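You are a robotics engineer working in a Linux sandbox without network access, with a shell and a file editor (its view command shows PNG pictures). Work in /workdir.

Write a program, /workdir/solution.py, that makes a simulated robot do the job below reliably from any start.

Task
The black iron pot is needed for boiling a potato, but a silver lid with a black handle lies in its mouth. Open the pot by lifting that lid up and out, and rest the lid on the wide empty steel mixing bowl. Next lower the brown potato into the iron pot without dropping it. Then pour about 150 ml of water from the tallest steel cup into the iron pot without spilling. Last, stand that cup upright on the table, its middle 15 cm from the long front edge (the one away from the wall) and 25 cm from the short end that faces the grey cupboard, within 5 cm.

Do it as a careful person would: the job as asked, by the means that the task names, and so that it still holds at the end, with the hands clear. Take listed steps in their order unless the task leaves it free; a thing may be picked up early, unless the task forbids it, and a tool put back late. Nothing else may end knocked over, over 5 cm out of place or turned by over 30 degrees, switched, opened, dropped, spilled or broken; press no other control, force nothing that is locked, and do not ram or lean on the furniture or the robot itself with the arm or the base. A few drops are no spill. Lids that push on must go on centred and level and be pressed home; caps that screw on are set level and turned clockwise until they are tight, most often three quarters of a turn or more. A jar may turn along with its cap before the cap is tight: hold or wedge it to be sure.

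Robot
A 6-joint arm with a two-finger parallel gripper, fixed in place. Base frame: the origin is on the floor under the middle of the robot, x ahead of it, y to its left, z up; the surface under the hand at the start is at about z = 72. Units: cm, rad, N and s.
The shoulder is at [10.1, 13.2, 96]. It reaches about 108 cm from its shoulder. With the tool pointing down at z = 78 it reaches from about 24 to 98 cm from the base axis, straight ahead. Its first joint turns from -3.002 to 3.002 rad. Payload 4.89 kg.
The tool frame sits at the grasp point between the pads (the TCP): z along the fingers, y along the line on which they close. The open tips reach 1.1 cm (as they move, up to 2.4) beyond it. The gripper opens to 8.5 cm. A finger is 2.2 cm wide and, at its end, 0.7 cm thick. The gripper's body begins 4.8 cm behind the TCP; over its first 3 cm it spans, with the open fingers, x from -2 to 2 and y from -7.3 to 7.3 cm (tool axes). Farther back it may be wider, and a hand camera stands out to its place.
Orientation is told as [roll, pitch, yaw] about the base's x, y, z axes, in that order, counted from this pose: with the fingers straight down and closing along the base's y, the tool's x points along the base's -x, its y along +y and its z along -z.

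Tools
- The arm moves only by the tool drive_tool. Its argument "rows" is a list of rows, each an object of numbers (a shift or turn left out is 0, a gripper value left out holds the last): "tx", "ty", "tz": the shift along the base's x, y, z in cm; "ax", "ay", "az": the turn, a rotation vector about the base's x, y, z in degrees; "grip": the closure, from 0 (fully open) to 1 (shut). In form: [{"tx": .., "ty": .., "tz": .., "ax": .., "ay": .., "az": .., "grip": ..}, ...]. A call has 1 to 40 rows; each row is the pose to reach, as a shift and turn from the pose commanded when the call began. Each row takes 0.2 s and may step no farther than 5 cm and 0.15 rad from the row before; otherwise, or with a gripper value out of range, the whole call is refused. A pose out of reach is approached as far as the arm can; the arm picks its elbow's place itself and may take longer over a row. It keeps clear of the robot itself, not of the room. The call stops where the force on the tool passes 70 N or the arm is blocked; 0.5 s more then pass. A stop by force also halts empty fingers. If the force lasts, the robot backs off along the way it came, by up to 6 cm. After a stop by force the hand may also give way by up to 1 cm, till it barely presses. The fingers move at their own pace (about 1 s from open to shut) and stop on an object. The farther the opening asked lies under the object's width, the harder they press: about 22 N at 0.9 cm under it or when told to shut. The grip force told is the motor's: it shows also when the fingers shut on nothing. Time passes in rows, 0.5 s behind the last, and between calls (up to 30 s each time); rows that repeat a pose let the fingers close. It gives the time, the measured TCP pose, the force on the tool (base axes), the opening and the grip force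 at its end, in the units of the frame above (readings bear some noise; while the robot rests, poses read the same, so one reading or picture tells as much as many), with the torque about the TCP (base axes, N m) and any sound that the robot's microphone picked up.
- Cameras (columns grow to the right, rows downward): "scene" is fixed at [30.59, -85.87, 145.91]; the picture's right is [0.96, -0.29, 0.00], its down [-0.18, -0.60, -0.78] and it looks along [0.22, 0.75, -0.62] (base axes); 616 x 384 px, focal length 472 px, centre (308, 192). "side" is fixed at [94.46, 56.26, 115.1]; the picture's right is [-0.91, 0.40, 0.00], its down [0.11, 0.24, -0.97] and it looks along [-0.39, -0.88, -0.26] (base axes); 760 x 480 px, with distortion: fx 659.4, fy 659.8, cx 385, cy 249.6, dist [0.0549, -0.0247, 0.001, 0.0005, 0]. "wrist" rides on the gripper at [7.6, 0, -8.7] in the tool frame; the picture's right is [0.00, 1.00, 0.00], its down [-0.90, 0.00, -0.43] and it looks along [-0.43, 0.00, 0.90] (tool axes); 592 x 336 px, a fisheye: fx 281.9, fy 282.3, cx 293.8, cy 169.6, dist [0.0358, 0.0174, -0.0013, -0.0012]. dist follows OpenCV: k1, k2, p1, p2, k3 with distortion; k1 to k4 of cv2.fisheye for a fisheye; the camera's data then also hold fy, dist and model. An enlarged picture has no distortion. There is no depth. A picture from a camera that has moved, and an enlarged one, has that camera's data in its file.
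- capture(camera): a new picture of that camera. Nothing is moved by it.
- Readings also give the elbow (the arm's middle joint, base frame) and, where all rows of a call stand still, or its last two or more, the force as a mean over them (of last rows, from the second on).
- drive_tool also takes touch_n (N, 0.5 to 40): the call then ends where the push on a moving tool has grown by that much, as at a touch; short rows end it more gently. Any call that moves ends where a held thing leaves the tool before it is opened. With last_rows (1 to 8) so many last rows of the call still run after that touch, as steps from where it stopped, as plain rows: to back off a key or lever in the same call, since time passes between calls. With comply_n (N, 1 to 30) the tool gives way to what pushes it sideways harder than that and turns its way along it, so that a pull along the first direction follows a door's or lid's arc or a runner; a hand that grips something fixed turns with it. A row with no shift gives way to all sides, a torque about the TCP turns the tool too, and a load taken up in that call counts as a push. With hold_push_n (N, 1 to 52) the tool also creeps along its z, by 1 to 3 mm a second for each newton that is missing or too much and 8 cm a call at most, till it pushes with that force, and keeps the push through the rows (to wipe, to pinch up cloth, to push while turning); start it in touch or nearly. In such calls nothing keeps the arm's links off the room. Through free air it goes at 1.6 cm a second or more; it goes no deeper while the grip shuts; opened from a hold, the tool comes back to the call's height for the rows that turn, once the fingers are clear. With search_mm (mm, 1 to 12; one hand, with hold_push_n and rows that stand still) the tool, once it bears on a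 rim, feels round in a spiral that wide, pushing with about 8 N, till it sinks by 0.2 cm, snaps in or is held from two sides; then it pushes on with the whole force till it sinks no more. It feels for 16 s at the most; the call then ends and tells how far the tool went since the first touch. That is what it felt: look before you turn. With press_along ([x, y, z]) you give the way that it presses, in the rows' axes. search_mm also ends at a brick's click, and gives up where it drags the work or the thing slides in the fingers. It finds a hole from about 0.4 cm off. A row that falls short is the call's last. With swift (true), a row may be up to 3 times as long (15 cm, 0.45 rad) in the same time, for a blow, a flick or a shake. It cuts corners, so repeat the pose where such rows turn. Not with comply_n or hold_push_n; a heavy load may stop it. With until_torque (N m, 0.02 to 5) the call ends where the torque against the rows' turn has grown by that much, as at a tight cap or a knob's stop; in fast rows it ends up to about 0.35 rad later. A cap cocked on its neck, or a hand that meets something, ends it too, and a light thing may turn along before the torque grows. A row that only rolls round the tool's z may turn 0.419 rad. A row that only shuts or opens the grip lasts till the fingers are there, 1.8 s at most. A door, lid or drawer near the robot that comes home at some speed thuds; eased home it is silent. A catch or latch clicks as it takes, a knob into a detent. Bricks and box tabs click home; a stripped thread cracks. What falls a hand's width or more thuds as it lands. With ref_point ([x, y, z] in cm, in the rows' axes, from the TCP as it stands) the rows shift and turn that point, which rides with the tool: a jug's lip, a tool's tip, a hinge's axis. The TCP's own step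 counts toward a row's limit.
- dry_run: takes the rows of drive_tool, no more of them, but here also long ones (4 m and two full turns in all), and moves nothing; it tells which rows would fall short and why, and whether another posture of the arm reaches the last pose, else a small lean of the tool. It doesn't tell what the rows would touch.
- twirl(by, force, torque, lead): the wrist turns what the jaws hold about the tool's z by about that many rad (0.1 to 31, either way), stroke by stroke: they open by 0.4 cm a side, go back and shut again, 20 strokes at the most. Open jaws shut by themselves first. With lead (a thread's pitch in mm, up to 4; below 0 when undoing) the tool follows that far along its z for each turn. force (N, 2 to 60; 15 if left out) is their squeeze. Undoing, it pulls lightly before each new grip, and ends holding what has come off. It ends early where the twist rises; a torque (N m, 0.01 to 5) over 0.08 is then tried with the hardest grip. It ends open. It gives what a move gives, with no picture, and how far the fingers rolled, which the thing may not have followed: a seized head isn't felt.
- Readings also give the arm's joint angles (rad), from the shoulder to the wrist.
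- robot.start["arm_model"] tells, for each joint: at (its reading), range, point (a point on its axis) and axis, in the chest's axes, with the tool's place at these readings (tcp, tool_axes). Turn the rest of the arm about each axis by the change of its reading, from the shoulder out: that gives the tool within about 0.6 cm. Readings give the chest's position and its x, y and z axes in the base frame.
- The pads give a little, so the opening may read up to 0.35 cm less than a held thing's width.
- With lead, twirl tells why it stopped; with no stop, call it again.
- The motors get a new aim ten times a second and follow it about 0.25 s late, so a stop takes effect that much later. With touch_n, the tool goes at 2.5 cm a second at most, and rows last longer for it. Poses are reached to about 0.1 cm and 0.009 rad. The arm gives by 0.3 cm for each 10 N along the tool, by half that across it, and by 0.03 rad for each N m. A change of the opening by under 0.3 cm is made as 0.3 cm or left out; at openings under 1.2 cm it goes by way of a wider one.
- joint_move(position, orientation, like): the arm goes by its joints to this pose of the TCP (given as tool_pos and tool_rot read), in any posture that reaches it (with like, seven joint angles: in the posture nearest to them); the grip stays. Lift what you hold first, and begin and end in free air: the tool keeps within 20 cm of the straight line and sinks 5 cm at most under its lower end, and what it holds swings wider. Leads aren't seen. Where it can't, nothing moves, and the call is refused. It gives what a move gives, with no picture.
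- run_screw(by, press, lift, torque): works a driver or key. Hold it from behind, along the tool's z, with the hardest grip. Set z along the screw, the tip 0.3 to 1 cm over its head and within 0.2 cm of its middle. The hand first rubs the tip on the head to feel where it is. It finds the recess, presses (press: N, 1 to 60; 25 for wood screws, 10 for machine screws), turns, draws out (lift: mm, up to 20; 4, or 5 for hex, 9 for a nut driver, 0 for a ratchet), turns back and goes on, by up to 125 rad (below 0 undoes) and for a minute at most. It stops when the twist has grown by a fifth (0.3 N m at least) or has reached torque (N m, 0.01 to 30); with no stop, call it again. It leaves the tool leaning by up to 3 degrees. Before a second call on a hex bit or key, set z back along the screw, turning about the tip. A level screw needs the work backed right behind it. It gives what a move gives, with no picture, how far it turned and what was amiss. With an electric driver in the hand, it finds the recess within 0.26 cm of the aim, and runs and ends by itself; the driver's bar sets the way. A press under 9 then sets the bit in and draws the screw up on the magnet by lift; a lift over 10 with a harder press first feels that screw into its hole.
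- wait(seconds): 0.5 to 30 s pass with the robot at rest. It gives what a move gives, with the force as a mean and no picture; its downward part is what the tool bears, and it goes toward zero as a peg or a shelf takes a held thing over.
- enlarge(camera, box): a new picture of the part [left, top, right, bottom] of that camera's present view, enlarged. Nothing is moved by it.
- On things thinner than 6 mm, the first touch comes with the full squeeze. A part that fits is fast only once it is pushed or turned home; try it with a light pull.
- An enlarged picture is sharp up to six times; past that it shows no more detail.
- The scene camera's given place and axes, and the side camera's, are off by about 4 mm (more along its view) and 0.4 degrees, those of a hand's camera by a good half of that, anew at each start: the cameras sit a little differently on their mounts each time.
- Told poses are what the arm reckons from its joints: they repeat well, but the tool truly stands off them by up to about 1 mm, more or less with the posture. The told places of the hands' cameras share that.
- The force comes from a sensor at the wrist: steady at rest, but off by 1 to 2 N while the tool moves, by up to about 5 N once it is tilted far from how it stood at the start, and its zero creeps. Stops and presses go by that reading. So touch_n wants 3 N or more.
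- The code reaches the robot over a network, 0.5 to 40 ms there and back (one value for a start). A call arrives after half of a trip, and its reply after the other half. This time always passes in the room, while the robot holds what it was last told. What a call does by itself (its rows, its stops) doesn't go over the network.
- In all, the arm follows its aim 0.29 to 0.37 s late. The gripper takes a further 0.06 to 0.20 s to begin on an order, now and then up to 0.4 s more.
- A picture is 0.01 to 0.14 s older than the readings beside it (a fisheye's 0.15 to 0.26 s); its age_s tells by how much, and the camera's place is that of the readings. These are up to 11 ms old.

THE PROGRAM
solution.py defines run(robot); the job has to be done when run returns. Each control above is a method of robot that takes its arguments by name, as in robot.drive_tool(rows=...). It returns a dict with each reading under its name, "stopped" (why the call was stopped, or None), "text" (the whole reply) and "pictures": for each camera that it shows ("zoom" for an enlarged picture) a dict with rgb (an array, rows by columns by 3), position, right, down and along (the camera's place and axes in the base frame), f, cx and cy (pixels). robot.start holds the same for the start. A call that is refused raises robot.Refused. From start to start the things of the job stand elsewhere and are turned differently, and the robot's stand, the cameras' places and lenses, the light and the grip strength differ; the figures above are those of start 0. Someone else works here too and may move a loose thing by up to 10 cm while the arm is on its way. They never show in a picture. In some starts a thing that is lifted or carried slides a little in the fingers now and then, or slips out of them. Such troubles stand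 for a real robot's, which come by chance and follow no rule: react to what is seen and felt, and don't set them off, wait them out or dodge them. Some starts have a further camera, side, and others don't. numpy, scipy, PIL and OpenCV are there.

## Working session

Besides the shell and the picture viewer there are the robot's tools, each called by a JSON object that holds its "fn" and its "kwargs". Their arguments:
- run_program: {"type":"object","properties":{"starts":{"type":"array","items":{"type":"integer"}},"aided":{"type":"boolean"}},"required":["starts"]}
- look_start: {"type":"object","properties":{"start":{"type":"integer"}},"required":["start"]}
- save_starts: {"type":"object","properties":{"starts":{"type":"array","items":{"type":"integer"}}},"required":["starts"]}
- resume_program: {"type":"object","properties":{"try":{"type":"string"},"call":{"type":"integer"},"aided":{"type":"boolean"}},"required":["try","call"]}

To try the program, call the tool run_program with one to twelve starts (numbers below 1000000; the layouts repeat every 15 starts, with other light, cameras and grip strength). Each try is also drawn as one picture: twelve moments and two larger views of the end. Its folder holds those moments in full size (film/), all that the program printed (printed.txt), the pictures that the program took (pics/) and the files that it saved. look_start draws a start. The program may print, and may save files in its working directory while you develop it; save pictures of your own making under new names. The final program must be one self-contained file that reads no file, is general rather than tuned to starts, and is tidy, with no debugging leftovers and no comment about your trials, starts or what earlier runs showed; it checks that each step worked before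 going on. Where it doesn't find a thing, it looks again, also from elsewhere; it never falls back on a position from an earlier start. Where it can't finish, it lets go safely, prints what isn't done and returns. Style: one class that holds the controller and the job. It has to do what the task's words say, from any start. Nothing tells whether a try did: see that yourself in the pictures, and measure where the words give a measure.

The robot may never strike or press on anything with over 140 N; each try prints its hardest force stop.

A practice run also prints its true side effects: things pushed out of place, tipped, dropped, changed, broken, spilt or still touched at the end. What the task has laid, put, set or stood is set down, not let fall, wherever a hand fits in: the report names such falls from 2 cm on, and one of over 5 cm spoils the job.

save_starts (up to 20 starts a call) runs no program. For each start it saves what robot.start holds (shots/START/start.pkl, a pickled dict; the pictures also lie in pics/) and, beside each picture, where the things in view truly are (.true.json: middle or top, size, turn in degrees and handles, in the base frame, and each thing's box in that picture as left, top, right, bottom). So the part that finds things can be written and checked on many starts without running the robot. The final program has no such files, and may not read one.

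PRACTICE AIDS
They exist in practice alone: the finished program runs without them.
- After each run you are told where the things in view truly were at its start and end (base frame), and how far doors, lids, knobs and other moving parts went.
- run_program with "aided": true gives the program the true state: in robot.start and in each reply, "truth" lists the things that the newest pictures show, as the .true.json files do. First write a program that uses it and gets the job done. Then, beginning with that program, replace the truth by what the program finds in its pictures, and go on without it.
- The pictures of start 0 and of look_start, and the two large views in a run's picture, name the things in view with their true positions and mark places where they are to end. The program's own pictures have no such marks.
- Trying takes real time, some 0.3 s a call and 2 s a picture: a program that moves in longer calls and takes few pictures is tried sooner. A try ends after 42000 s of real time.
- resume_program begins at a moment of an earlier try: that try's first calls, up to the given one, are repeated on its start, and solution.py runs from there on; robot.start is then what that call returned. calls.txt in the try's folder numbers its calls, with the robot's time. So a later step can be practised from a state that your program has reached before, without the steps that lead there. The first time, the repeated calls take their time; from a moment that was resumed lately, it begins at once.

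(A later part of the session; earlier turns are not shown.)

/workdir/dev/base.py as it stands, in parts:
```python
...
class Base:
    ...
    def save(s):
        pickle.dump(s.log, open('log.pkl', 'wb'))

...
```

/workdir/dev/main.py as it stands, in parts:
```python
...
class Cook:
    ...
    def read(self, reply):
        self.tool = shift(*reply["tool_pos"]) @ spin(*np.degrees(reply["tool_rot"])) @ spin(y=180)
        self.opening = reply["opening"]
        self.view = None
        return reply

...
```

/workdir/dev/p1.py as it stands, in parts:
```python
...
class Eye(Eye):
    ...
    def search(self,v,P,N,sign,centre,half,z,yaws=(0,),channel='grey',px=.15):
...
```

```bash
cd /workdir; ls runs/033_start592420 runs/033_start592420/film; cat runs/033_start592420/printed.txt; awk '{printf "%s:%s:%s ", $1,$2,substr($4,1,3)}' runs/033_start592420/calls.txt; echo; echo; awk '{printf "%s:%s:%s ", $1,$2,substr($4,1,3)}' runs/033_start923539/calls.txt; echo; grep -l Trouble runs/03[23]_*/printed.txt
python3 - <<'E'
from PIL import Image, ImageDraw
import glob
fs=sorted(glob.glob('runs/03[23]_*/film'))
W=Image.new('RGB',(5*380,3*330))
for i,f in enumerate(fs):
    ims=sorted(glob.glob(f+'/*'))
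    last=[x for x in ims if 'end' not in x and 'large' not in x][-1]
    if i==0: print(ims,Image.open(last).size)
    im=Image.open(f+'.png').convert('RGB').crop((100,680,500,1000)).resize((380,304))
    W.paste(im,(i%5*380,i//5*330+20)); ImageDraw.Draw(W).text((i%5*380+4,i//5*330+5),f.split('/')[1])
W.save('ends15.png')
E
```

```text
runs/033_start592420:
calls.txt
film
film.png
pics
printed.txt
solution.py

runs/033_start592420/film:
00_0s.png
01_16s.png
02_28s.png
03_48s.png
04_65s.png
05_82s.png
06_97s.png
07_116s.png
08_141s.png
09_170s.png
10_192s.png
11_221s.png
The job is done: about 156 of the cup's 202 ml were poured.
1:1.5:dri 2:1.5:dry 3:5.1:dri 4:6.1:wai 5:6.1:cap 6:10.3:dri 7:11.3:wai 8:11.3:cap 9:15.5:dri 10:16.6:wai 11:16.6:cap 12:20.7:dri 13:21.7:wai 14:21.7:cap 15:23.6:dri 16:24.6:wai 17:24.6:cap 18:24.8:dry 19:27.9:dri 20:28.9:wai 21:28.9:cap 22:30.5:dry 23:31.3:dri 24:32.4:wai 25:32.4:cap 26:32.5:dry 27:35.7:dri 28:36.7:wai 29:36.7:cap 30:38.2:dri 31:39.2:wai 32:39.2:cap 33:39.9:dry 34:41.1:dri 35:43.0:dri 36:44.0:wai 37:44.0:cap 38:47.8:dri 39:49.2:dri 40:51.6:dri 41:54.1:dri 42:55.1:wai 43:55.1:cap 44:55.5:dry 45:55.5:dry 46:59.2:dri 47:60.2:wai 48:60.2:cap 49:60.8:dry 50:64.0:dri 51:65.1:wai 52:65.1:cap 53:67.3:dri 54:69.9:dri 55:71.3:dri 56:72.9:dri 57:72.9:dry 58:72.9:dry 59:75.6:dri 60:76.6:wai 61:76.6:cap 62:77.2:dry 63:80.4:dri 64:81.4:wai 65:81.4:cap 66:82.0:dry 67:85.3:dri 68:86.3:wai 69:86.3:cap 70:86.9:dry 71:90.2:dri 72:91.2:wai 73:91.2:cap 74:93.2:dri 75:97.1:dri 76:98.1:wai 77:98.1:cap 78:98.8:dry 79:100.0:dri 80:101.0:wai 81:101.0:cap 82:102.8:dri 83:106.3:dri 84:108.3:dri 85:111.4:dri 86:111.4:dry 87:116.2:dri 88:117.2:wai 89:117.2:cap 90:120.8:dri 91:125.2:dri 92:128.6:dri 93:129.8:dri 94:131.4:dri 95:131.4:dry 96:133.7:dri 97:134.7:wai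 98:134.7:cap 99:138.8:dri 100:140.9:joi 101:142.1:dri 102:142.2:dry 103:144.0:dri 104:145.0:wai 105:145.0:cap 106:145.2:dry 107:146.6:dri 108:147.6:wai 109:147.7:cap 110:147.9:dry 111:150.3:dri 112:151.3:wai 113:151.3:cap 114:153.1:dri 115:153.9:dri 116:155.0:wai 117:155.0:cap 118:156.2:dri 119:159.8:dri 120:161.7:dri 121:162.7:wai 122:162.7:cap 123:165.8:dri 124:165.8:dry 125:170.3:dri 126:171.3:wai 127:171.3:cap 128:175.8:dri 129:176.8:wai 130:176.8:cap 131:181.2:dri 132:189.1:dri 133:191.6:wai 134:192.6:wai 135:192.6:cap 136:193.8:dri 137:194.9:wai 138:194.9:cap 139:195.4:dry 140:203.6:dri 141:204.6:wai 142:204.6:cap 143:205.9:dri 144:210.8:dri 145:213.3:dri 146:214.5:dri 147:217.0:dri 148:218.6:dri 149:219.6:wai 150:219.6:cap 151:220.9:dri 

1:0.9:dri 2:0.9:dry 3:2.8:dri 4:3.8:wai 5:3.8:cap 6:8.1:dri 7:9.1:wai 8:9.1:cap 9:13.3:dri 10:14.3:wai 11:14.4:cap 12:18.6:dri 13:19.6:wai 14:19.6:cap 15:21.5:dri 16:22.5:wai 17:22.5:cap 18:22.8:dry 19:25.8:dri 20:26.8:wai 21:26.8:cap 22:28.4:dry 23:29.3:dri 24:30.3:wai 25:30.3:cap 26:33.7:dri 27:34.7:wai 28:34.7:cap 29:35.4:dry 30:36.7:dri 31:38.6:dri 32:39.6:wai 33:39.6:cap 34:43.5:dri 35:45.1:dri 36:47.6:dri 37:50.1:dri 38:51.1:wai 39:51.1:cap 40:51.6:dry 41:51.6:dry 42:55.6:dri 43:56.7:wai 44:56.7:cap 45:57.3:dry 46:60.6:dri 47:61.6:wai 48:61.6:cap 49:63.8:dri 50:66.4:dri 51:67.8:dri 52:69.5:dri 53:69.5:dry 54:73.6:dri 55:74.6:wai 56:74.6:cap 57:75.1:dry 58:77.0:dri 59:78.0:wai 60:78.0:cap 61:80.1:dri 62:84.2:dri 63:85.2:wai 64:85.2:cap 65:85.8:dry 66:87.1:dri 67:88.1:wai 68:88.1:cap 69:90.0:dri 70:93.5:dri 71:95.6:dri 72:98.7:dri 73:98.7:dry 74:104.1:dri 75:105.1:wai 76:105.2:cap 77:108.8:dri 78:113.2:dri 79:116.6:dri 80:117.6:dri 81:119.3:dri 82:119.3:dry 83:121.7:dri 84:122.7:wai 85:122.7:cap 86:126.8:dri 87:129.0:joi 88:130.0:dri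 89:130.0:dry 90:131.9:dri 91:132.9:wai 92:132.9:cap 93:133.2:dry 94:135.2:dri 95:136.2:wai 96:136.3:cap 97:138.2:dri 98:139.1:dri 99:140.1:wai 100:140.1:cap 101:141.6:dri 102:145.1:dri 103:147.2:dri 104:148.2:wai 105:148.2:cap 106:151.3:dri 107:151.3:dry 108:155.6:dri 109:156.6:wai 110:156.6:cap 111:161.2:dri 112:162.2:wai 113:162.2:cap 114:166.6:dri 115:174.5:dri 116:177.0:wai 117:178.0:wai 118:178.1:cap 119:179.4:dri 120:180.4:wai 121:180.4:cap 122:180.9:dry 123:189.0:dri 124:190.0:wai 125:190.0:cap 126:191.3:dri 127:196.4:dri 128:198.9:dri 129:199.9:dri 130:202.4:dri 131:204.2:dri 132:205.2:wai 133:205.2:cap 134:206.5:dri 
['runs/032_start196527/film/00_0s.png', 'runs/032_start196527/film/01_18s.png', 'runs/032_start196527/film/02_33s.png', 'runs/032_start196527/film/03_52s.png', 'runs/032_start196527/film/04_64s.png', 'runs/032_start196527/film/05_82s.png', 'runs/032_start196527/film/06_94s.png', 'runs/032_start196527/film/07_113s.png', 'runs/032_start196527/film/08_126s.png', 'runs/032_start196527/film/09_154s.png', 'runs/032_start196527/film/10_174s.png', 'runs/032_start196527/film/11_203s.png'] (640, 400)
```

View /workdir/runs/033_start592420/film.png

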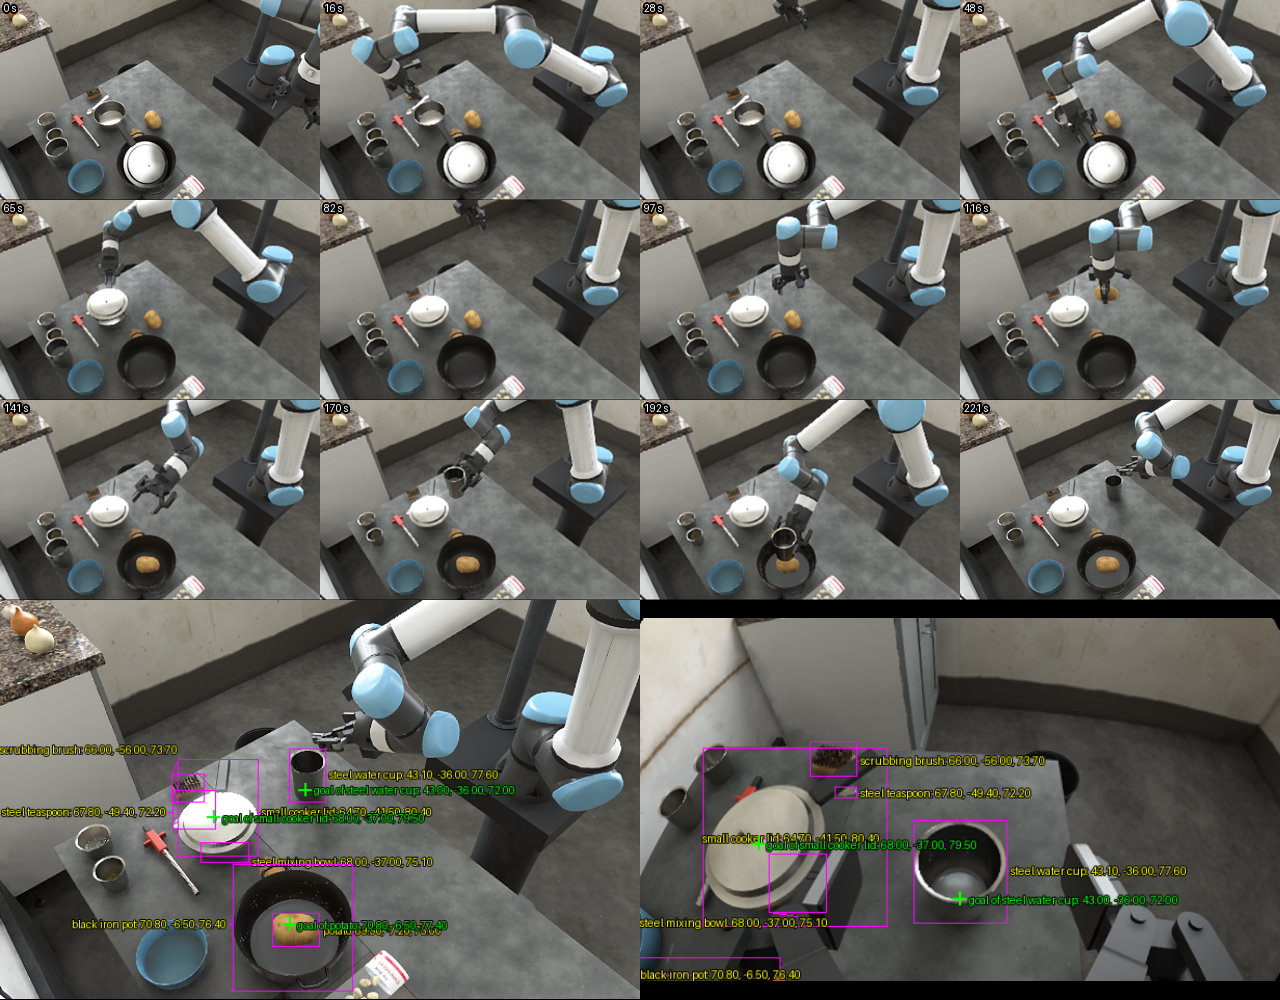

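```bash
cd /workdir; ls runs/033_start592420/pics | grep wrist.png | tr '\n' ' '
python3 - <<'E'
from PIL import Image, ImageDraw
import glob,re
d='runs/033_start592420/pics/'
fs=sorted(glob.glob(d+'*wrist*.png'))
want=[f for f in fs if int(re.findall(r'(\d+)_',f.split('/')[-1])[0]) in (25,29,61,65,69,73,105,109)]
if len(want)<8: want=[]
print(len(fs),want)
if want:
    W=Image.new('RGB',(2*592,4*336))
    for i,f in enumerate(want):
        W.paste(Image.open(f),(i%2*592,i//2*336)); ImageDraw.Draw(W).text((i%2*592+4,i//2*336+4),f.split('/')[-1],fill='yellow')
    W.save('looks592420.png')
E
```

```text
000_wrist.png 006_wrist.png 010_wrist.png 014_wrist.png 018_wrist.png 021_wrist.png 026_wrist.png 030_wrist.png 035_wrist.png 038_wrist.png 044_wrist.png 052_wrist.png 058_wrist.png 063_wrist.png 074_wrist.png 078_wrist.png 083_wrist.png 088_wrist.png 093_wrist.png 097_wrist.png 108_wrist.png 119_wrist.png 127_wrist.png 131_wrist.png 136_wrist.png 140_wrist.png 146_wrist.png 152_wrist.png 155_wrist.png 162_wrist.png 165_wrist.png 170_wrist.png 179_wrist.png 33 []
```

View /workdir/ends15.png

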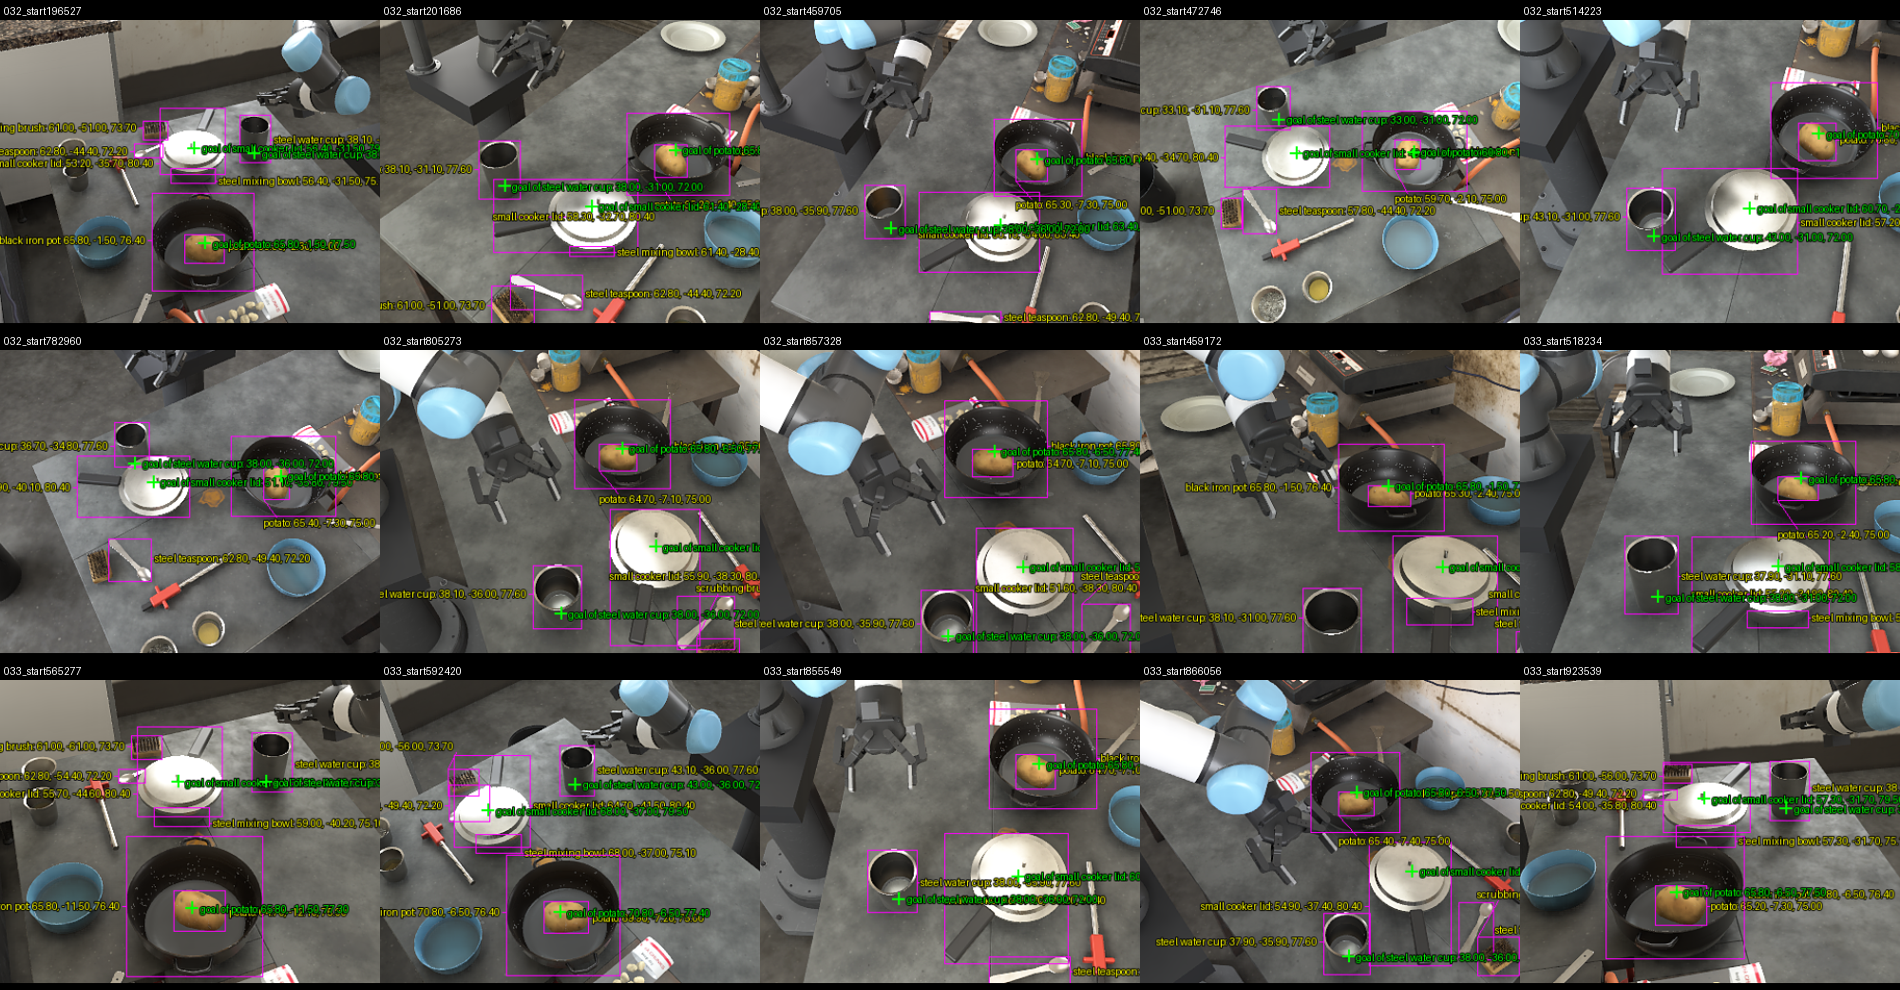

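```bash
cd /workdir; python3 - <<'E'
from PIL import Image, ImageDraw
d='runs/033_start592420/pics/'
want=['026','030','074','078','083','088','127','131','136']
W=Image.new('RGB',(3*592,3*336))
for i,f in enumerate(want):
    W.paste(Image.open(d+f+'_wrist.png'),(i%3*592,i//3*336)); ImageDraw.Draw(W).text((i%3*592+4,i//3*336+4),f,fill='yellow')
W.save('looks592420.png')
E
```

```text
(no output)
```

View /workdir/looks592420.png

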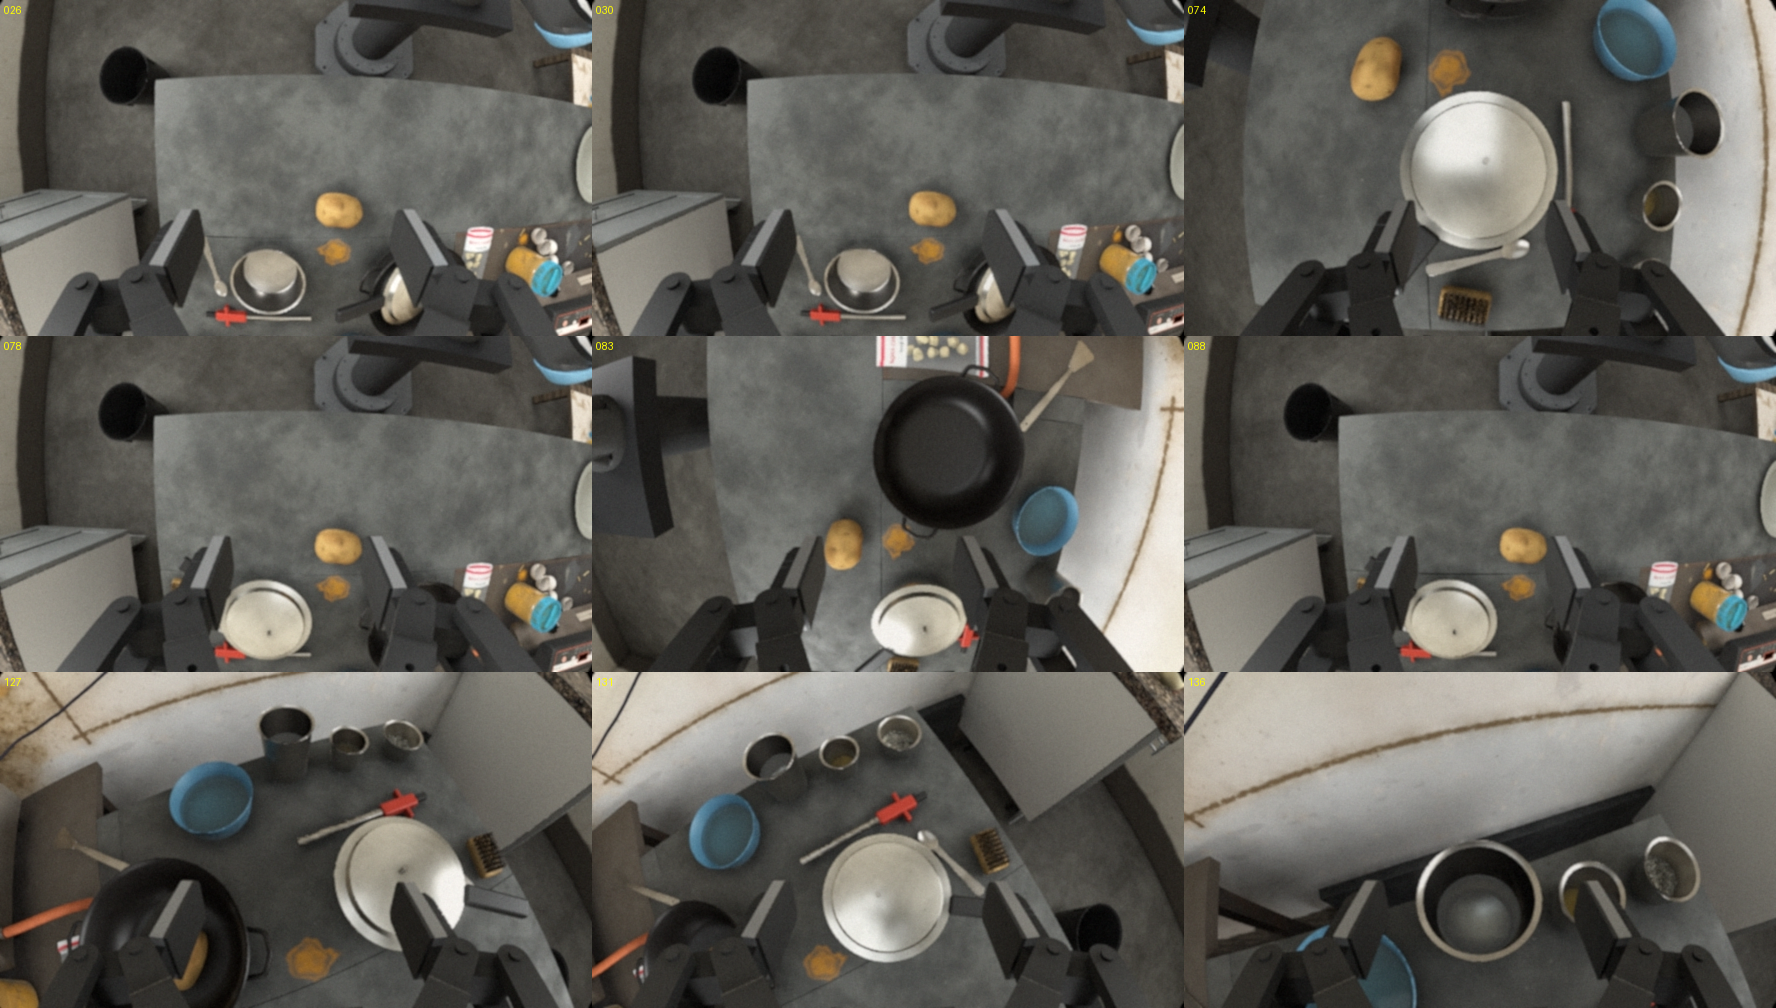

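```bash
cd /workdir; for r in 024_start625 022_start610 015_start310; do echo == $r; grep -E "STEP|pic[0-9]+ (lid|cup|pot )|dry" runs/$r/log.txt | cut -c1-105 | sed -n 1,45p; done
```

```text
== 024_start625
#0 t0 STEP survey
#21 t27.4 STEP move_lid
#25 t30.9   pic6 pot 0.32 [71.21 -6.32 72.  ] h0 t0.0 ([70.8, -6.5, 76.4], -90.0, 0)
#29 t35.3   pic7 pot 0.56 [70.9  -6.55 72.  ] h0 t0.0 ([70.8, -6.5, 76.4], -90.0, 0)
#32 t37.6   pic8 pot 0.61 [70.87 -6.56 72.  ] h0 t0.0 ([70.8, -6.5, 76.4], -90.0, 0)
#32 t37.6   pic8 lid 0.68 [70.86 -7.32 76.37] h-90 t26.2 ([70.8, -11.1, 80.4], -90.0, 25)
#32 t37.6   pic8 lid handle 0.51 [70.86 -7.32 76.37] h-90 t26.2 
#37 t42.6   pic9 lid 0.70 [70.83 -7.32 76.17] h-90 t25.4 ([70.8, -11.1, 80.4], -90.0, 25)
#37 t42.6   pic9 lid handle 0.80 [70.83 -7.32 76.17] h-90 t25.4 
#43 t54.1   pic10 lid 0.68 [70.85 -7.41 91.68] h-90 t0.9 ([70.8, -12.7, 93.9], -90.0, 1)
#44 t54.1 dry would fall short: row 1, 2, 3 (row 1: joint 3 at its end (1 is at the shoulder); short by 6
#49 t59.2   pic11 lid 0.76 [ 54.59 -26.41  92.32] h-128 t0.4 ([51.3, -30.6, 94.5], -128.0, 0)
#52 t64.3   pic12 lid 0.79 [ 68.01 -37.21  83.19] h-128 t0.2 ([64.7, -41.4, 85.4], -128.0, 0)
#57 t72.1 dry would fall short: row 5, 6, 7 (row 5: joint 3 at its end (1 is at the shoulder); short by 2
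#61 t76.8   pic13 lid 0.65 [ 67.97 -37.23  78.23] h-100 t3.7 ([64.7, -41.3, 80.4], -128.0, 0)
#61 t76.8   pic13 lid handle 0.31 [ 67.97 -37.23  78.23] h-100 t3.7 
#65 t82.5   pic14 lid 0.56 [ 68.   -37.2   78.42] h98 t0.5 ([64.7, -41.3, 80.4], -128.0, 0)
#65 t82.5   pic14 lid handle 0.21 [ 68.   -37.2   78.42] h98 t0.5 
#69 t87.6   pic15 lid 0.74 [ 67.94 -37.18  78.51] h-130 t0.6 ([64.7, -41.3, 80.4], -128.0, 0)
#69 t87.6   pic15 lid handle 0.63 [ 67.94 -37.18  78.51] h-130 t0.6 
#69 t87.6 STEP load_potato
#89 t118.2   pic19 pot 0.65 [70.94 -6.42 72.  ] h0 t0.0 ([70.8, -6.5, 76.4], -90.0, 0)
#98 t135.9   pic20 pot 0.63 [70.9  -6.56 72.  ] h0 t0.0 ([70.8, -6.5, 76.4], -90.0, 0)
#98 t135.9 STEP add_water
#105 t146.0   pic21 cup 0.16 [ 59.3  -45.71  72.  ] h0 t0.0 ([94.2, -31.8, 77.6], 160.0, 0)
#109 t148.7   pic22 cup 0.51 [ 94.21 -31.82  72.  ] h0 t0.0 ([94.2, -31.8, 77.6], 160.0, 0)
#113 t152.3   pic23 cup 0.94 [ 94.23 -31.81  72.  ] h0 t0.0 ([94.2, -31.8, 77.6], 160.0, 0)
#117 t156.0   pic24 cup 0.53 [ 94.24 -31.81  72.  ] h0 t0.0 ([94.2, -31.8, 77.6], 160.0, 0)
#122 t163.6   pic25 cup 0.70 [ 94.22 -31.79  72.04] h-30 t0.1 ([94.2, -31.8, 77.6], 160.0, 0)
#127 t172.1   pic26 pot 0.70 [70.86 -6.56 72.  ] h0 t0.0 ([70.8, -6.5, 76.4], -90.0, 0)
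#127 t172.1   pic26 cup 0.89 [ 56.83 -30.55  88.01] h-0 t0.6 ([56.9, -30.5, 93.6], -170.0, 0)
#130 t177.5   pic27 cup 0.90 [69.94 -7.53 82.14] h20 t0.4 ([70.0, -7.6, 87.7], -150.0, 1)
#130 t177.5   pic27 cup 0.91 [70.04 -7.46 82.12] h20 t0.9 ([70.0, -7.6, 87.7], -150.0, 1)
#133 t180.1   pic28 cup 0.92 [69.9  -7.66 82.2 ] h20 t0.5 ([69.9, -7.7, 87.8], -150.0, 1)
#133 t180.1 STEP stand_cup
#137 t189.6   pic29 cup 0.95 [ 43.05 -36.01  86.03] h-85 t0.6 ([43.1, -36.1, 91.6], 105.0, 1)
#145 t204.3   pic30 cup 0.81 [ 43.04 -36.21  72.  ] h0 t0.0 ([43.0, -36.2, 77.6], 106.0, 0)
== 022_start610
#0 t0 STEP survey
#21 t29.2 STEP move_lid
#24 t33.1   pic6 pot 0.15 [ 18.91 -37.43  72.  ] h0 t0.0 ([70.8, -6.5, 76.4], -90.0, 0)
#28 t37.5   pic7 pot 0.59 [70.92 -6.52 72.  ] h0 t0.0 ([70.8, -6.5, 76.4], -90.0, 0)
#31 t39.9   pic8 pot 0.65 [70.88 -6.52 72.  ] h0 t0.0 ([70.8, -6.5, 76.4], -90.0, 0)
#31 t39.9   pic8 lid 0.72 [70.86 -7.28 76.29] h-90 t25.8 ([70.8, -11.1, 80.4], -90.0, 25)
#31 t39.9   pic8 lid handle 0.59 [70.86 -7.28 76.29] h-90 t25.8 
#36 t44.9   pic9 lid 0.70 [70.84 -7.28 76.16] h-90 t25.2 ([70.8, -11.1, 80.4], -90.0, 25)
#36 t44.9   pic9 lid handle 0.77 [70.84 -7.28 76.16] h-90 t25.2 
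#42 t56.2   pic10 lid 0.70 [70.93 -7.35 91.86] h-91 t0.5 ([70.9, -12.6, 94.1], -90.0, 1)
#47 t61.5   pic11 lid 0.81 [ 54.5  -26.44  92.17] h-128 t0.4 ([51.3, -30.7, 94.3], -127.0, 0)
#50 t66.6   pic12 lid 0.84 [ 68.01 -37.19  83.21] h-128 t0.1 ([64.7, -41.4, 85.4], -128.0, 0)
#55 t74.5 dry would fall short: row 5, 6, 7 (row 5: joint 3 at its end (1 is at the shoulder); short by 2
#59 t80.8   pic13 lid 0.61 [ 68.02 -37.17  78.32] h106 t0.5 ([64.7, -41.3, 80.4], -128.0, 0)
#59 t80.8   pic13 lid handle 0.27 [ 68.02 -37.17  78.32] h106 t0.5 
#63 t85.8   pic14 lid 0.75 [ 68.01 -37.09  78.43] h-130 t0.2 ([64.7, -41.3, 80.4], -128.0, 0)
#63 t85.8   pic14 lid handle 0.65 [ 68.01 -37.09  78.43] h-130 t0.2 
#68 t91.8   pic15 lid 0.83 [ 68.02 -37.15  78.28] h-128 t0.4 ([64.7, -41.3, 80.4], -128.0, 0)
#68 t91.8   pic15 lid handle 0.76 [ 68.02 -37.15  78.28] h-128 t0.4 
#74 t101.9   pic16 lid 0.82 [ 68.07 -37.17  92.12] h-127 t0.0 ([64.8, -41.4, 94.3], -128.0, 0)
#85 t122.5   pic17 pot 0.64 [70.92 -6.5  72.  ] h0 t0.0 ([70.8, -6.5, 76.4], -90.0, 0)
#88 t124.9   pic18 pot 0.71 [70.86 -6.48 72.  ] h0 t0.0 ([70.8, -6.5, 76.4], -90.0, 0)
#88 t124.9   pic18 lid 0.18 [71.06 -6.71 71.54] h-21 t6.2 ([64.9, -41.4, 80.4], -128.0, 0)
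#92 t128.0   pic19 lid 0.74 [ 68.13 -37.19  78.43] h-130 t0.3 ([64.9, -41.4, 80.4], -128.0, 0)
#92 t128.0   pic19 lid handle 0.57 [ 68.13 -37.19  78.43] h-130 t0.3 
#92 t128.0 STEP load_potato
#112 t155.0   pic23 pot 0.55 [70.82 -6.48 72.  ] h0 t0.0 ([70.8, -6.5, 76.4], -90.0, 0)
#121 t172.2   pic24 pot 0.68 [70.87 -6.5  72.  ] h0 t0.0 ([70.8, -6.5, 76.4], -90.0, 0)
#121 t172.2 STEP add_water
#128 t182.5   pic25 cup 0.49 [ 94.19 -31.85  72.  ] h0 t0.0 ([94.2, -31.8, 77.6], 160.0, 0)
#132 t186.2   pic26 cup 0.92 [ 94.21 -31.83  72.  ] h0 t0.0 ([94.2, -31.8, 77.6], 160.0, 0)
#136 t190.1   pic27 cup 0.55 [ 94.21 -31.82  72.  ] h0 t0.0 ([94.2, -31.8, 77.6], 160.0, 0)
#141 t198.1   pic28 cup 0.72 [ 94.25 -31.8   72.03] h-20 t0.3 ([94.2, -31.8, 77.6], 160.0, 0)
#146 t206.6   pic29 pot 0.74 [70.89 -6.47 72.  ] h0 t0.0 ([70.8, -6.5, 76.4], -90.0, 0)
#146 t206.6   pic29 cup 0.91 [ 56.79 -30.51  88.01] h0 t0.5 ([56.9, -30.5, 93.6], -180.0, 0)
#149 t212.1   pic30 cup 0.92 [70.03 -7.44 82.16] h20 t0.5 ([70.0, -7.5, 87.8], -160.0, 0)
#149 t212.1   pic30 cup 0.93 [69.97 -7.46 82.17] h20 t0.3 ([70.0, -7.5, 87.8], -160.0, 0)
#152 t214.8   pic31 cup 0.92 [70.11 -7.48 82.14] h20 t0.6 ([70.1, -7.5, 87.7], -160.0, 1)
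#152 t214.8 STEP stand_cup
#156 t224.5   pic32 cup 0.96 [ 43.03 -35.9   86.03] h-85 t1.2 ([43.1, -36.1, 91.6], 95.0, 0)
#169 t255.2   pic33 cup 0.53 [ 94.27 -31.87  72.  ] h0 t0.0 ([94.2, -31.8, 77.6], 160.0, 0)
#173 t258.9   pic34 cup 0.92 [ 94.25 -31.86  72.  ] h0 t0.0 ([94.2, -31.8, 77.6], 160.0, 0)
#177 t262.7   pic35 cup 0.54 [ 94.23 -31.88  72.  ] h0 t0.0 ([94.2, -31.8, 77.6], 160.0, 0)
#182 t270.8   pic36 cup 0.72 [ 94.3  -31.85  72.  ] h-20 t0.5 ([94.2, -31.8, 77.6], 160.0, 0)
#187 t281.1   pic37 cup 0.96 [ 43.02 -35.89  86.1 ] h-85 t0.9 ([43.0, -36.0, 91.7], 95.0, 1)
== 015_start310
#0 t0 STEP survey
#21 t27.1 STEP move_lid
#25 t31.0   pic6 pot 0.15 [61.06  9.83 72.  ] h0 t0.0 ([70.8, -6.5, 76.4], -90.0, 0)
#29 t35.4   pic7 pot 0.56 [70.75 -6.53 72.  ] h0 t0.0 ([70.8, -6.5, 76.4], -90.0, 0)
#32 t37.7   pic8 pot 0.64 [70.75 -6.52 72.  ] h0 t0.0 ([70.8, -6.5, 76.4], -90.0, 0)
#32 t37.7   pic8 lid 0.75 [70.73 -7.27 76.11] h-90 t25.3 ([70.8, -11.1, 80.4], -90.0, 25)
#32 t37.7   pic8 lid handle 0.64 [70.73 -7.27 76.11] h-90 t25.3 
#37 t42.5   pic9 lid 0.74 [70.78 -7.24 76.1 ] h-90 t25.3 ([70.8, -11.1, 80.4], -90.0, 25)
#37 t42.5   pic9 lid handle 0.84 [70.78 -7.24 76.1 ] h-90 t25.3 
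#43 t53.8   pic10 lid 0.74 [70.92 -7.21 91.91] h-91 t0.6 ([70.9, -12.6, 94.2], -90.0, 0)
#51 t63.3   pic12 lid 0.81 [ 67.93 -37.07  83.29] h-128 t0.4 ([64.6, -41.3, 85.5], -128.0, 0)
#56 t70.2 dry would fall short: row 5, 6, 7 (row 5: joint 3 at its end (1 is at the shoulder); short by 2
#60 t76.7   pic13 lid 0.63 [ 67.88 -37.19  78.31] h106 t0.3 ([64.6, -41.4, 80.4], -128.0, 0)
#60 t76.7   pic13 lid handle 0.32 [ 67.88 -37.19  78.31] h106 t0.3 
#64 t81.7   pic14 lid 0.78 [ 67.66 -37.17  78.41] h-130 t0.6 ([64.6, -41.4, 80.4], -128.0, 0)
#64 t81.7   pic14 lid handle 0.70 [ 67.66 -37.17  78.41] h-130 t0.6 
#64 t81.7 STEP load_potato
#84 t112.6   pic18 pot 0.23 [69.89 -6.29 72.  ] h0 t0.0 ([70.8, -6.5, 76.4], -90.0, 0)
#88 t115.4   pic19 pot 0.50 [70.73 -6.5  72.  ] h0 t0.0 ([70.8, -6.5, 76.4], -90.0, 0)
#97 t129.3   pic20 pot 0.68 [70.76 -6.52 72.  ] h0 t0.0 ([70.8, -6.5, 76.4], -90.0, 0)
#97 t129.3 STEP add_water
#104 t139.4   pic21 cup 0.47 [ 93.96 -31.81  72.  ] h0 t0.0 ([94.2, -31.8, 77.6], 160.0, 0)
#108 t143.1   pic22 cup 0.89 [ 94.14 -31.82  72.  ] h0 t0.0 ([94.2, -31.8, 77.6], 160.0, 0)
#112 t146.8   pic23 cup 0.51 [ 94.15 -31.85  72.  ] h0 t0.0 ([94.2, -31.8, 77.6], 160.0, 0)
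#117 t154.8   pic24 cup 0.66 [ 94.08 -31.81  72.04] h-20 t0.5 ([94.2, -31.8, 77.6], 160.0, 0)
#122 t163.1   pic25 pot 0.71 [70.75 -6.56 72.  ] h0 t0.0 ([70.8, -6.5, 76.4], -90.0, 0)
#125 t168.3   pic26 cup 0.85 [69.93 -7.56 82.18] h20 t0.6 ([69.9, -7.6, 87.8], -160.0, 1)
#125 t168.3   pic26 cup 0.86 [69.9  -7.55 82.18] h20 t0.5 ([69.9, -7.6, 87.8], -160.0, 1)
#128 t170.6   pic27 cup 0.87 [69.86 -7.62 82.17] h20 t0.4 ([69.9, -7.6, 87.8], -160.0, 0)
#128 t170.6   pic27 cup 0.88 [70.07 -7.5  82.08] h20 t1.2 ([69.9, -7.6, 87.8], -160.0, 0)
#131 t172.9   pic28 cup 0.88 [69.64 -7.68 82.22] h20 t1.2 ([69.7, -7.6, 87.8], -160.0, 1)
#131 t172.9   pic28 cup 0.88 [69.63 -7.69 82.22] h20 t1.3 ([69.7, -7.6, 87.8], -160.0, 1)
#134 t175.2 STEP stand_cup
#138 t184.5   pic30 cup 0.93 [ 43.   -36.06  86.03] h-85 t0.2 ([43.1, -36.1, 91.6], 95.0, 1)
#146 t195.6   pic31 cup 0.88 [ 43.06 -36.1   72.  ] h0 t0.0 ([43.1, -36.1, 77.6], 95.0, 0)
```

```bash
cd /workdir; python3 - <<'E'
import glob,re,collections
import numpy as np
S=collections.defaultdict(list)
for f in sorted(glob.glob('runs/01[5-9]_*/log.txt')+glob.glob('runs/02[46]_*/log.txt')):
    L=open(f).read().split('\n'); tag=f.split('/')[1]
    hist=[]
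    for l in L:
        m=re.search(r'pic(\d+) (lid handle|table corner|lid|cup|pot|potato|bowl) (\d\.\d\d)',l)
        if m: hist.append((m[2],float(m[3])))
        g=re.search(r'grasp (\w+)',l)
        if g:
            n=g[1]; h=[s for k,s in hist if k==n]
            S[n+' last look'].append((h[-1],tag))
            if n=='lid': S['handle last look'].append(([s for k,s in hist if k=='lid handle'][-1],tag))
            else: S[n+' look before'].append((h[-2],tag))
        t=re.search(r'track (\w+)',l)
        if t: S[t[1]+' track'].append(([s for k,s in hist if k==t[1]][-1],tag))
    S['corner'].append((max([s for k,s in hist if k=='table corner'] or [9]),tag))
    b=[s for k,s in hist if k=='bowl']
    if b: S['bowl calib'].append((min(b[1:9]),tag))
for k,v in S.items():
    v.sort(); a=np.array([x for x,_ in v]); print(f'{k:20s} n={len(v)} med {np.median(a):.2f} low', v[:4])
E
grep -n "least=" dev/main.py | cut -c1-110
```

```text
lid last look        n=30 med 0.70 low [(0.62, '015_start301'), (0.66, '024_start616'), (0.67, '026_start4'), (0.68, '015_start302')]
handle last look     n=30 med 0.73 low [(0.53, '024_start616'), (0.57, '015_start301'), (0.64, '024_start616'), (0.66, '026_start0')]
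lid track            n=66 med 0.77 low [(0.56, '024_start615'), (0.6, '024_start620'), (0.66, '015_start301'), (0.67, '016_start4404')]
potato last look     n=28 med 0.88 low [(0.69, '015_start310'), (0.71, '015_start309'), (0.73, '015_start313'), (0.73, '016_start4101')]
potato look before   n=28 med 0.91 low [(0.86, '015_start313'), (0.87, '015_start310'), (0.87, '016_start4404'), (0.88, '015_start309')]
cup last look        n=28 med 0.58 low [(0.51, '015_start310'), (0.53, '024_start625'), (0.54, '015_start301'), (0.55, '026_start4')]
cup look before      n=28 med 0.91 low [(0.89, '015_start308'), (0.89, '015_start310'), (0.89, '016_start4404'), (0.89, '024_start615')]
cup track            n=188 med 0.90 low [(0.66, '015_start310'), (0.7, '024_start620'), (0.7, '024_start625'), (0.7, '026_start4')]
corner               n=31 med 0.87 low [(0.81, '016_start4505'), (0.82, '024_start620'), (0.83, '026_start4'), (0.83, '026_start5')]
bowl calib           n=28 med 0.88 low [(0.81, '015_start301'), (0.81, '026_start0'), (0.84, '015_start302'), (0.85, '015_start312')]
78:def model(outline, least=0.0, play=0.2, share=0.55, yaws=(0,)):
85:                           signs=outline[:, 5], least=least, play=play, share=share, yaws=yaws)
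121:    "bowl": model(np.r_[ring(7.264, 6.075, -1), ring(6.861, 5.844, 1)], least=0.45),
122:    "cup": model(np.r_[ring(4.289, 11.03, -1), ring(CUP_RADIUS, CUP_RIM, 1)], least=0.42),
123:    "pot": model(ring(11.16, 8.6, 1, count=144), least=0.38, play=0.6),
124:    "potato": model(ring(4.55, 2.7, -1, width=3.3, power=2.4), least=0.6, play=0.8,
126:    "table corner": model(CORNER, least=0.68, play=0.8, share=0.85, yaws=range(-12, 13)),
127:    "lid": model(np.r_[DISC, HANDLE], least=0.45),
129:    "lid handle": model(HANDLE, least=0.38),
```

```bash
cd /workdir; md5sum solution.py runs/032_start196527/solution.py runs/033_start459172/solution.py; cat runs/03[23]_*/printed.txt | sort | uniq -c | wc -l; grep -L "The job is done" runs/03[23]_*/printed.txt
```

```text
b1773a5c8d869ece124f24c6442d27da  solution.py
b1773a5c8d869ece124f24c6442d27da  runs/032_start196527/solution.py
b1773a5c8d869ece124f24c6442d27da  runs/033_start459172/solution.py
15
```

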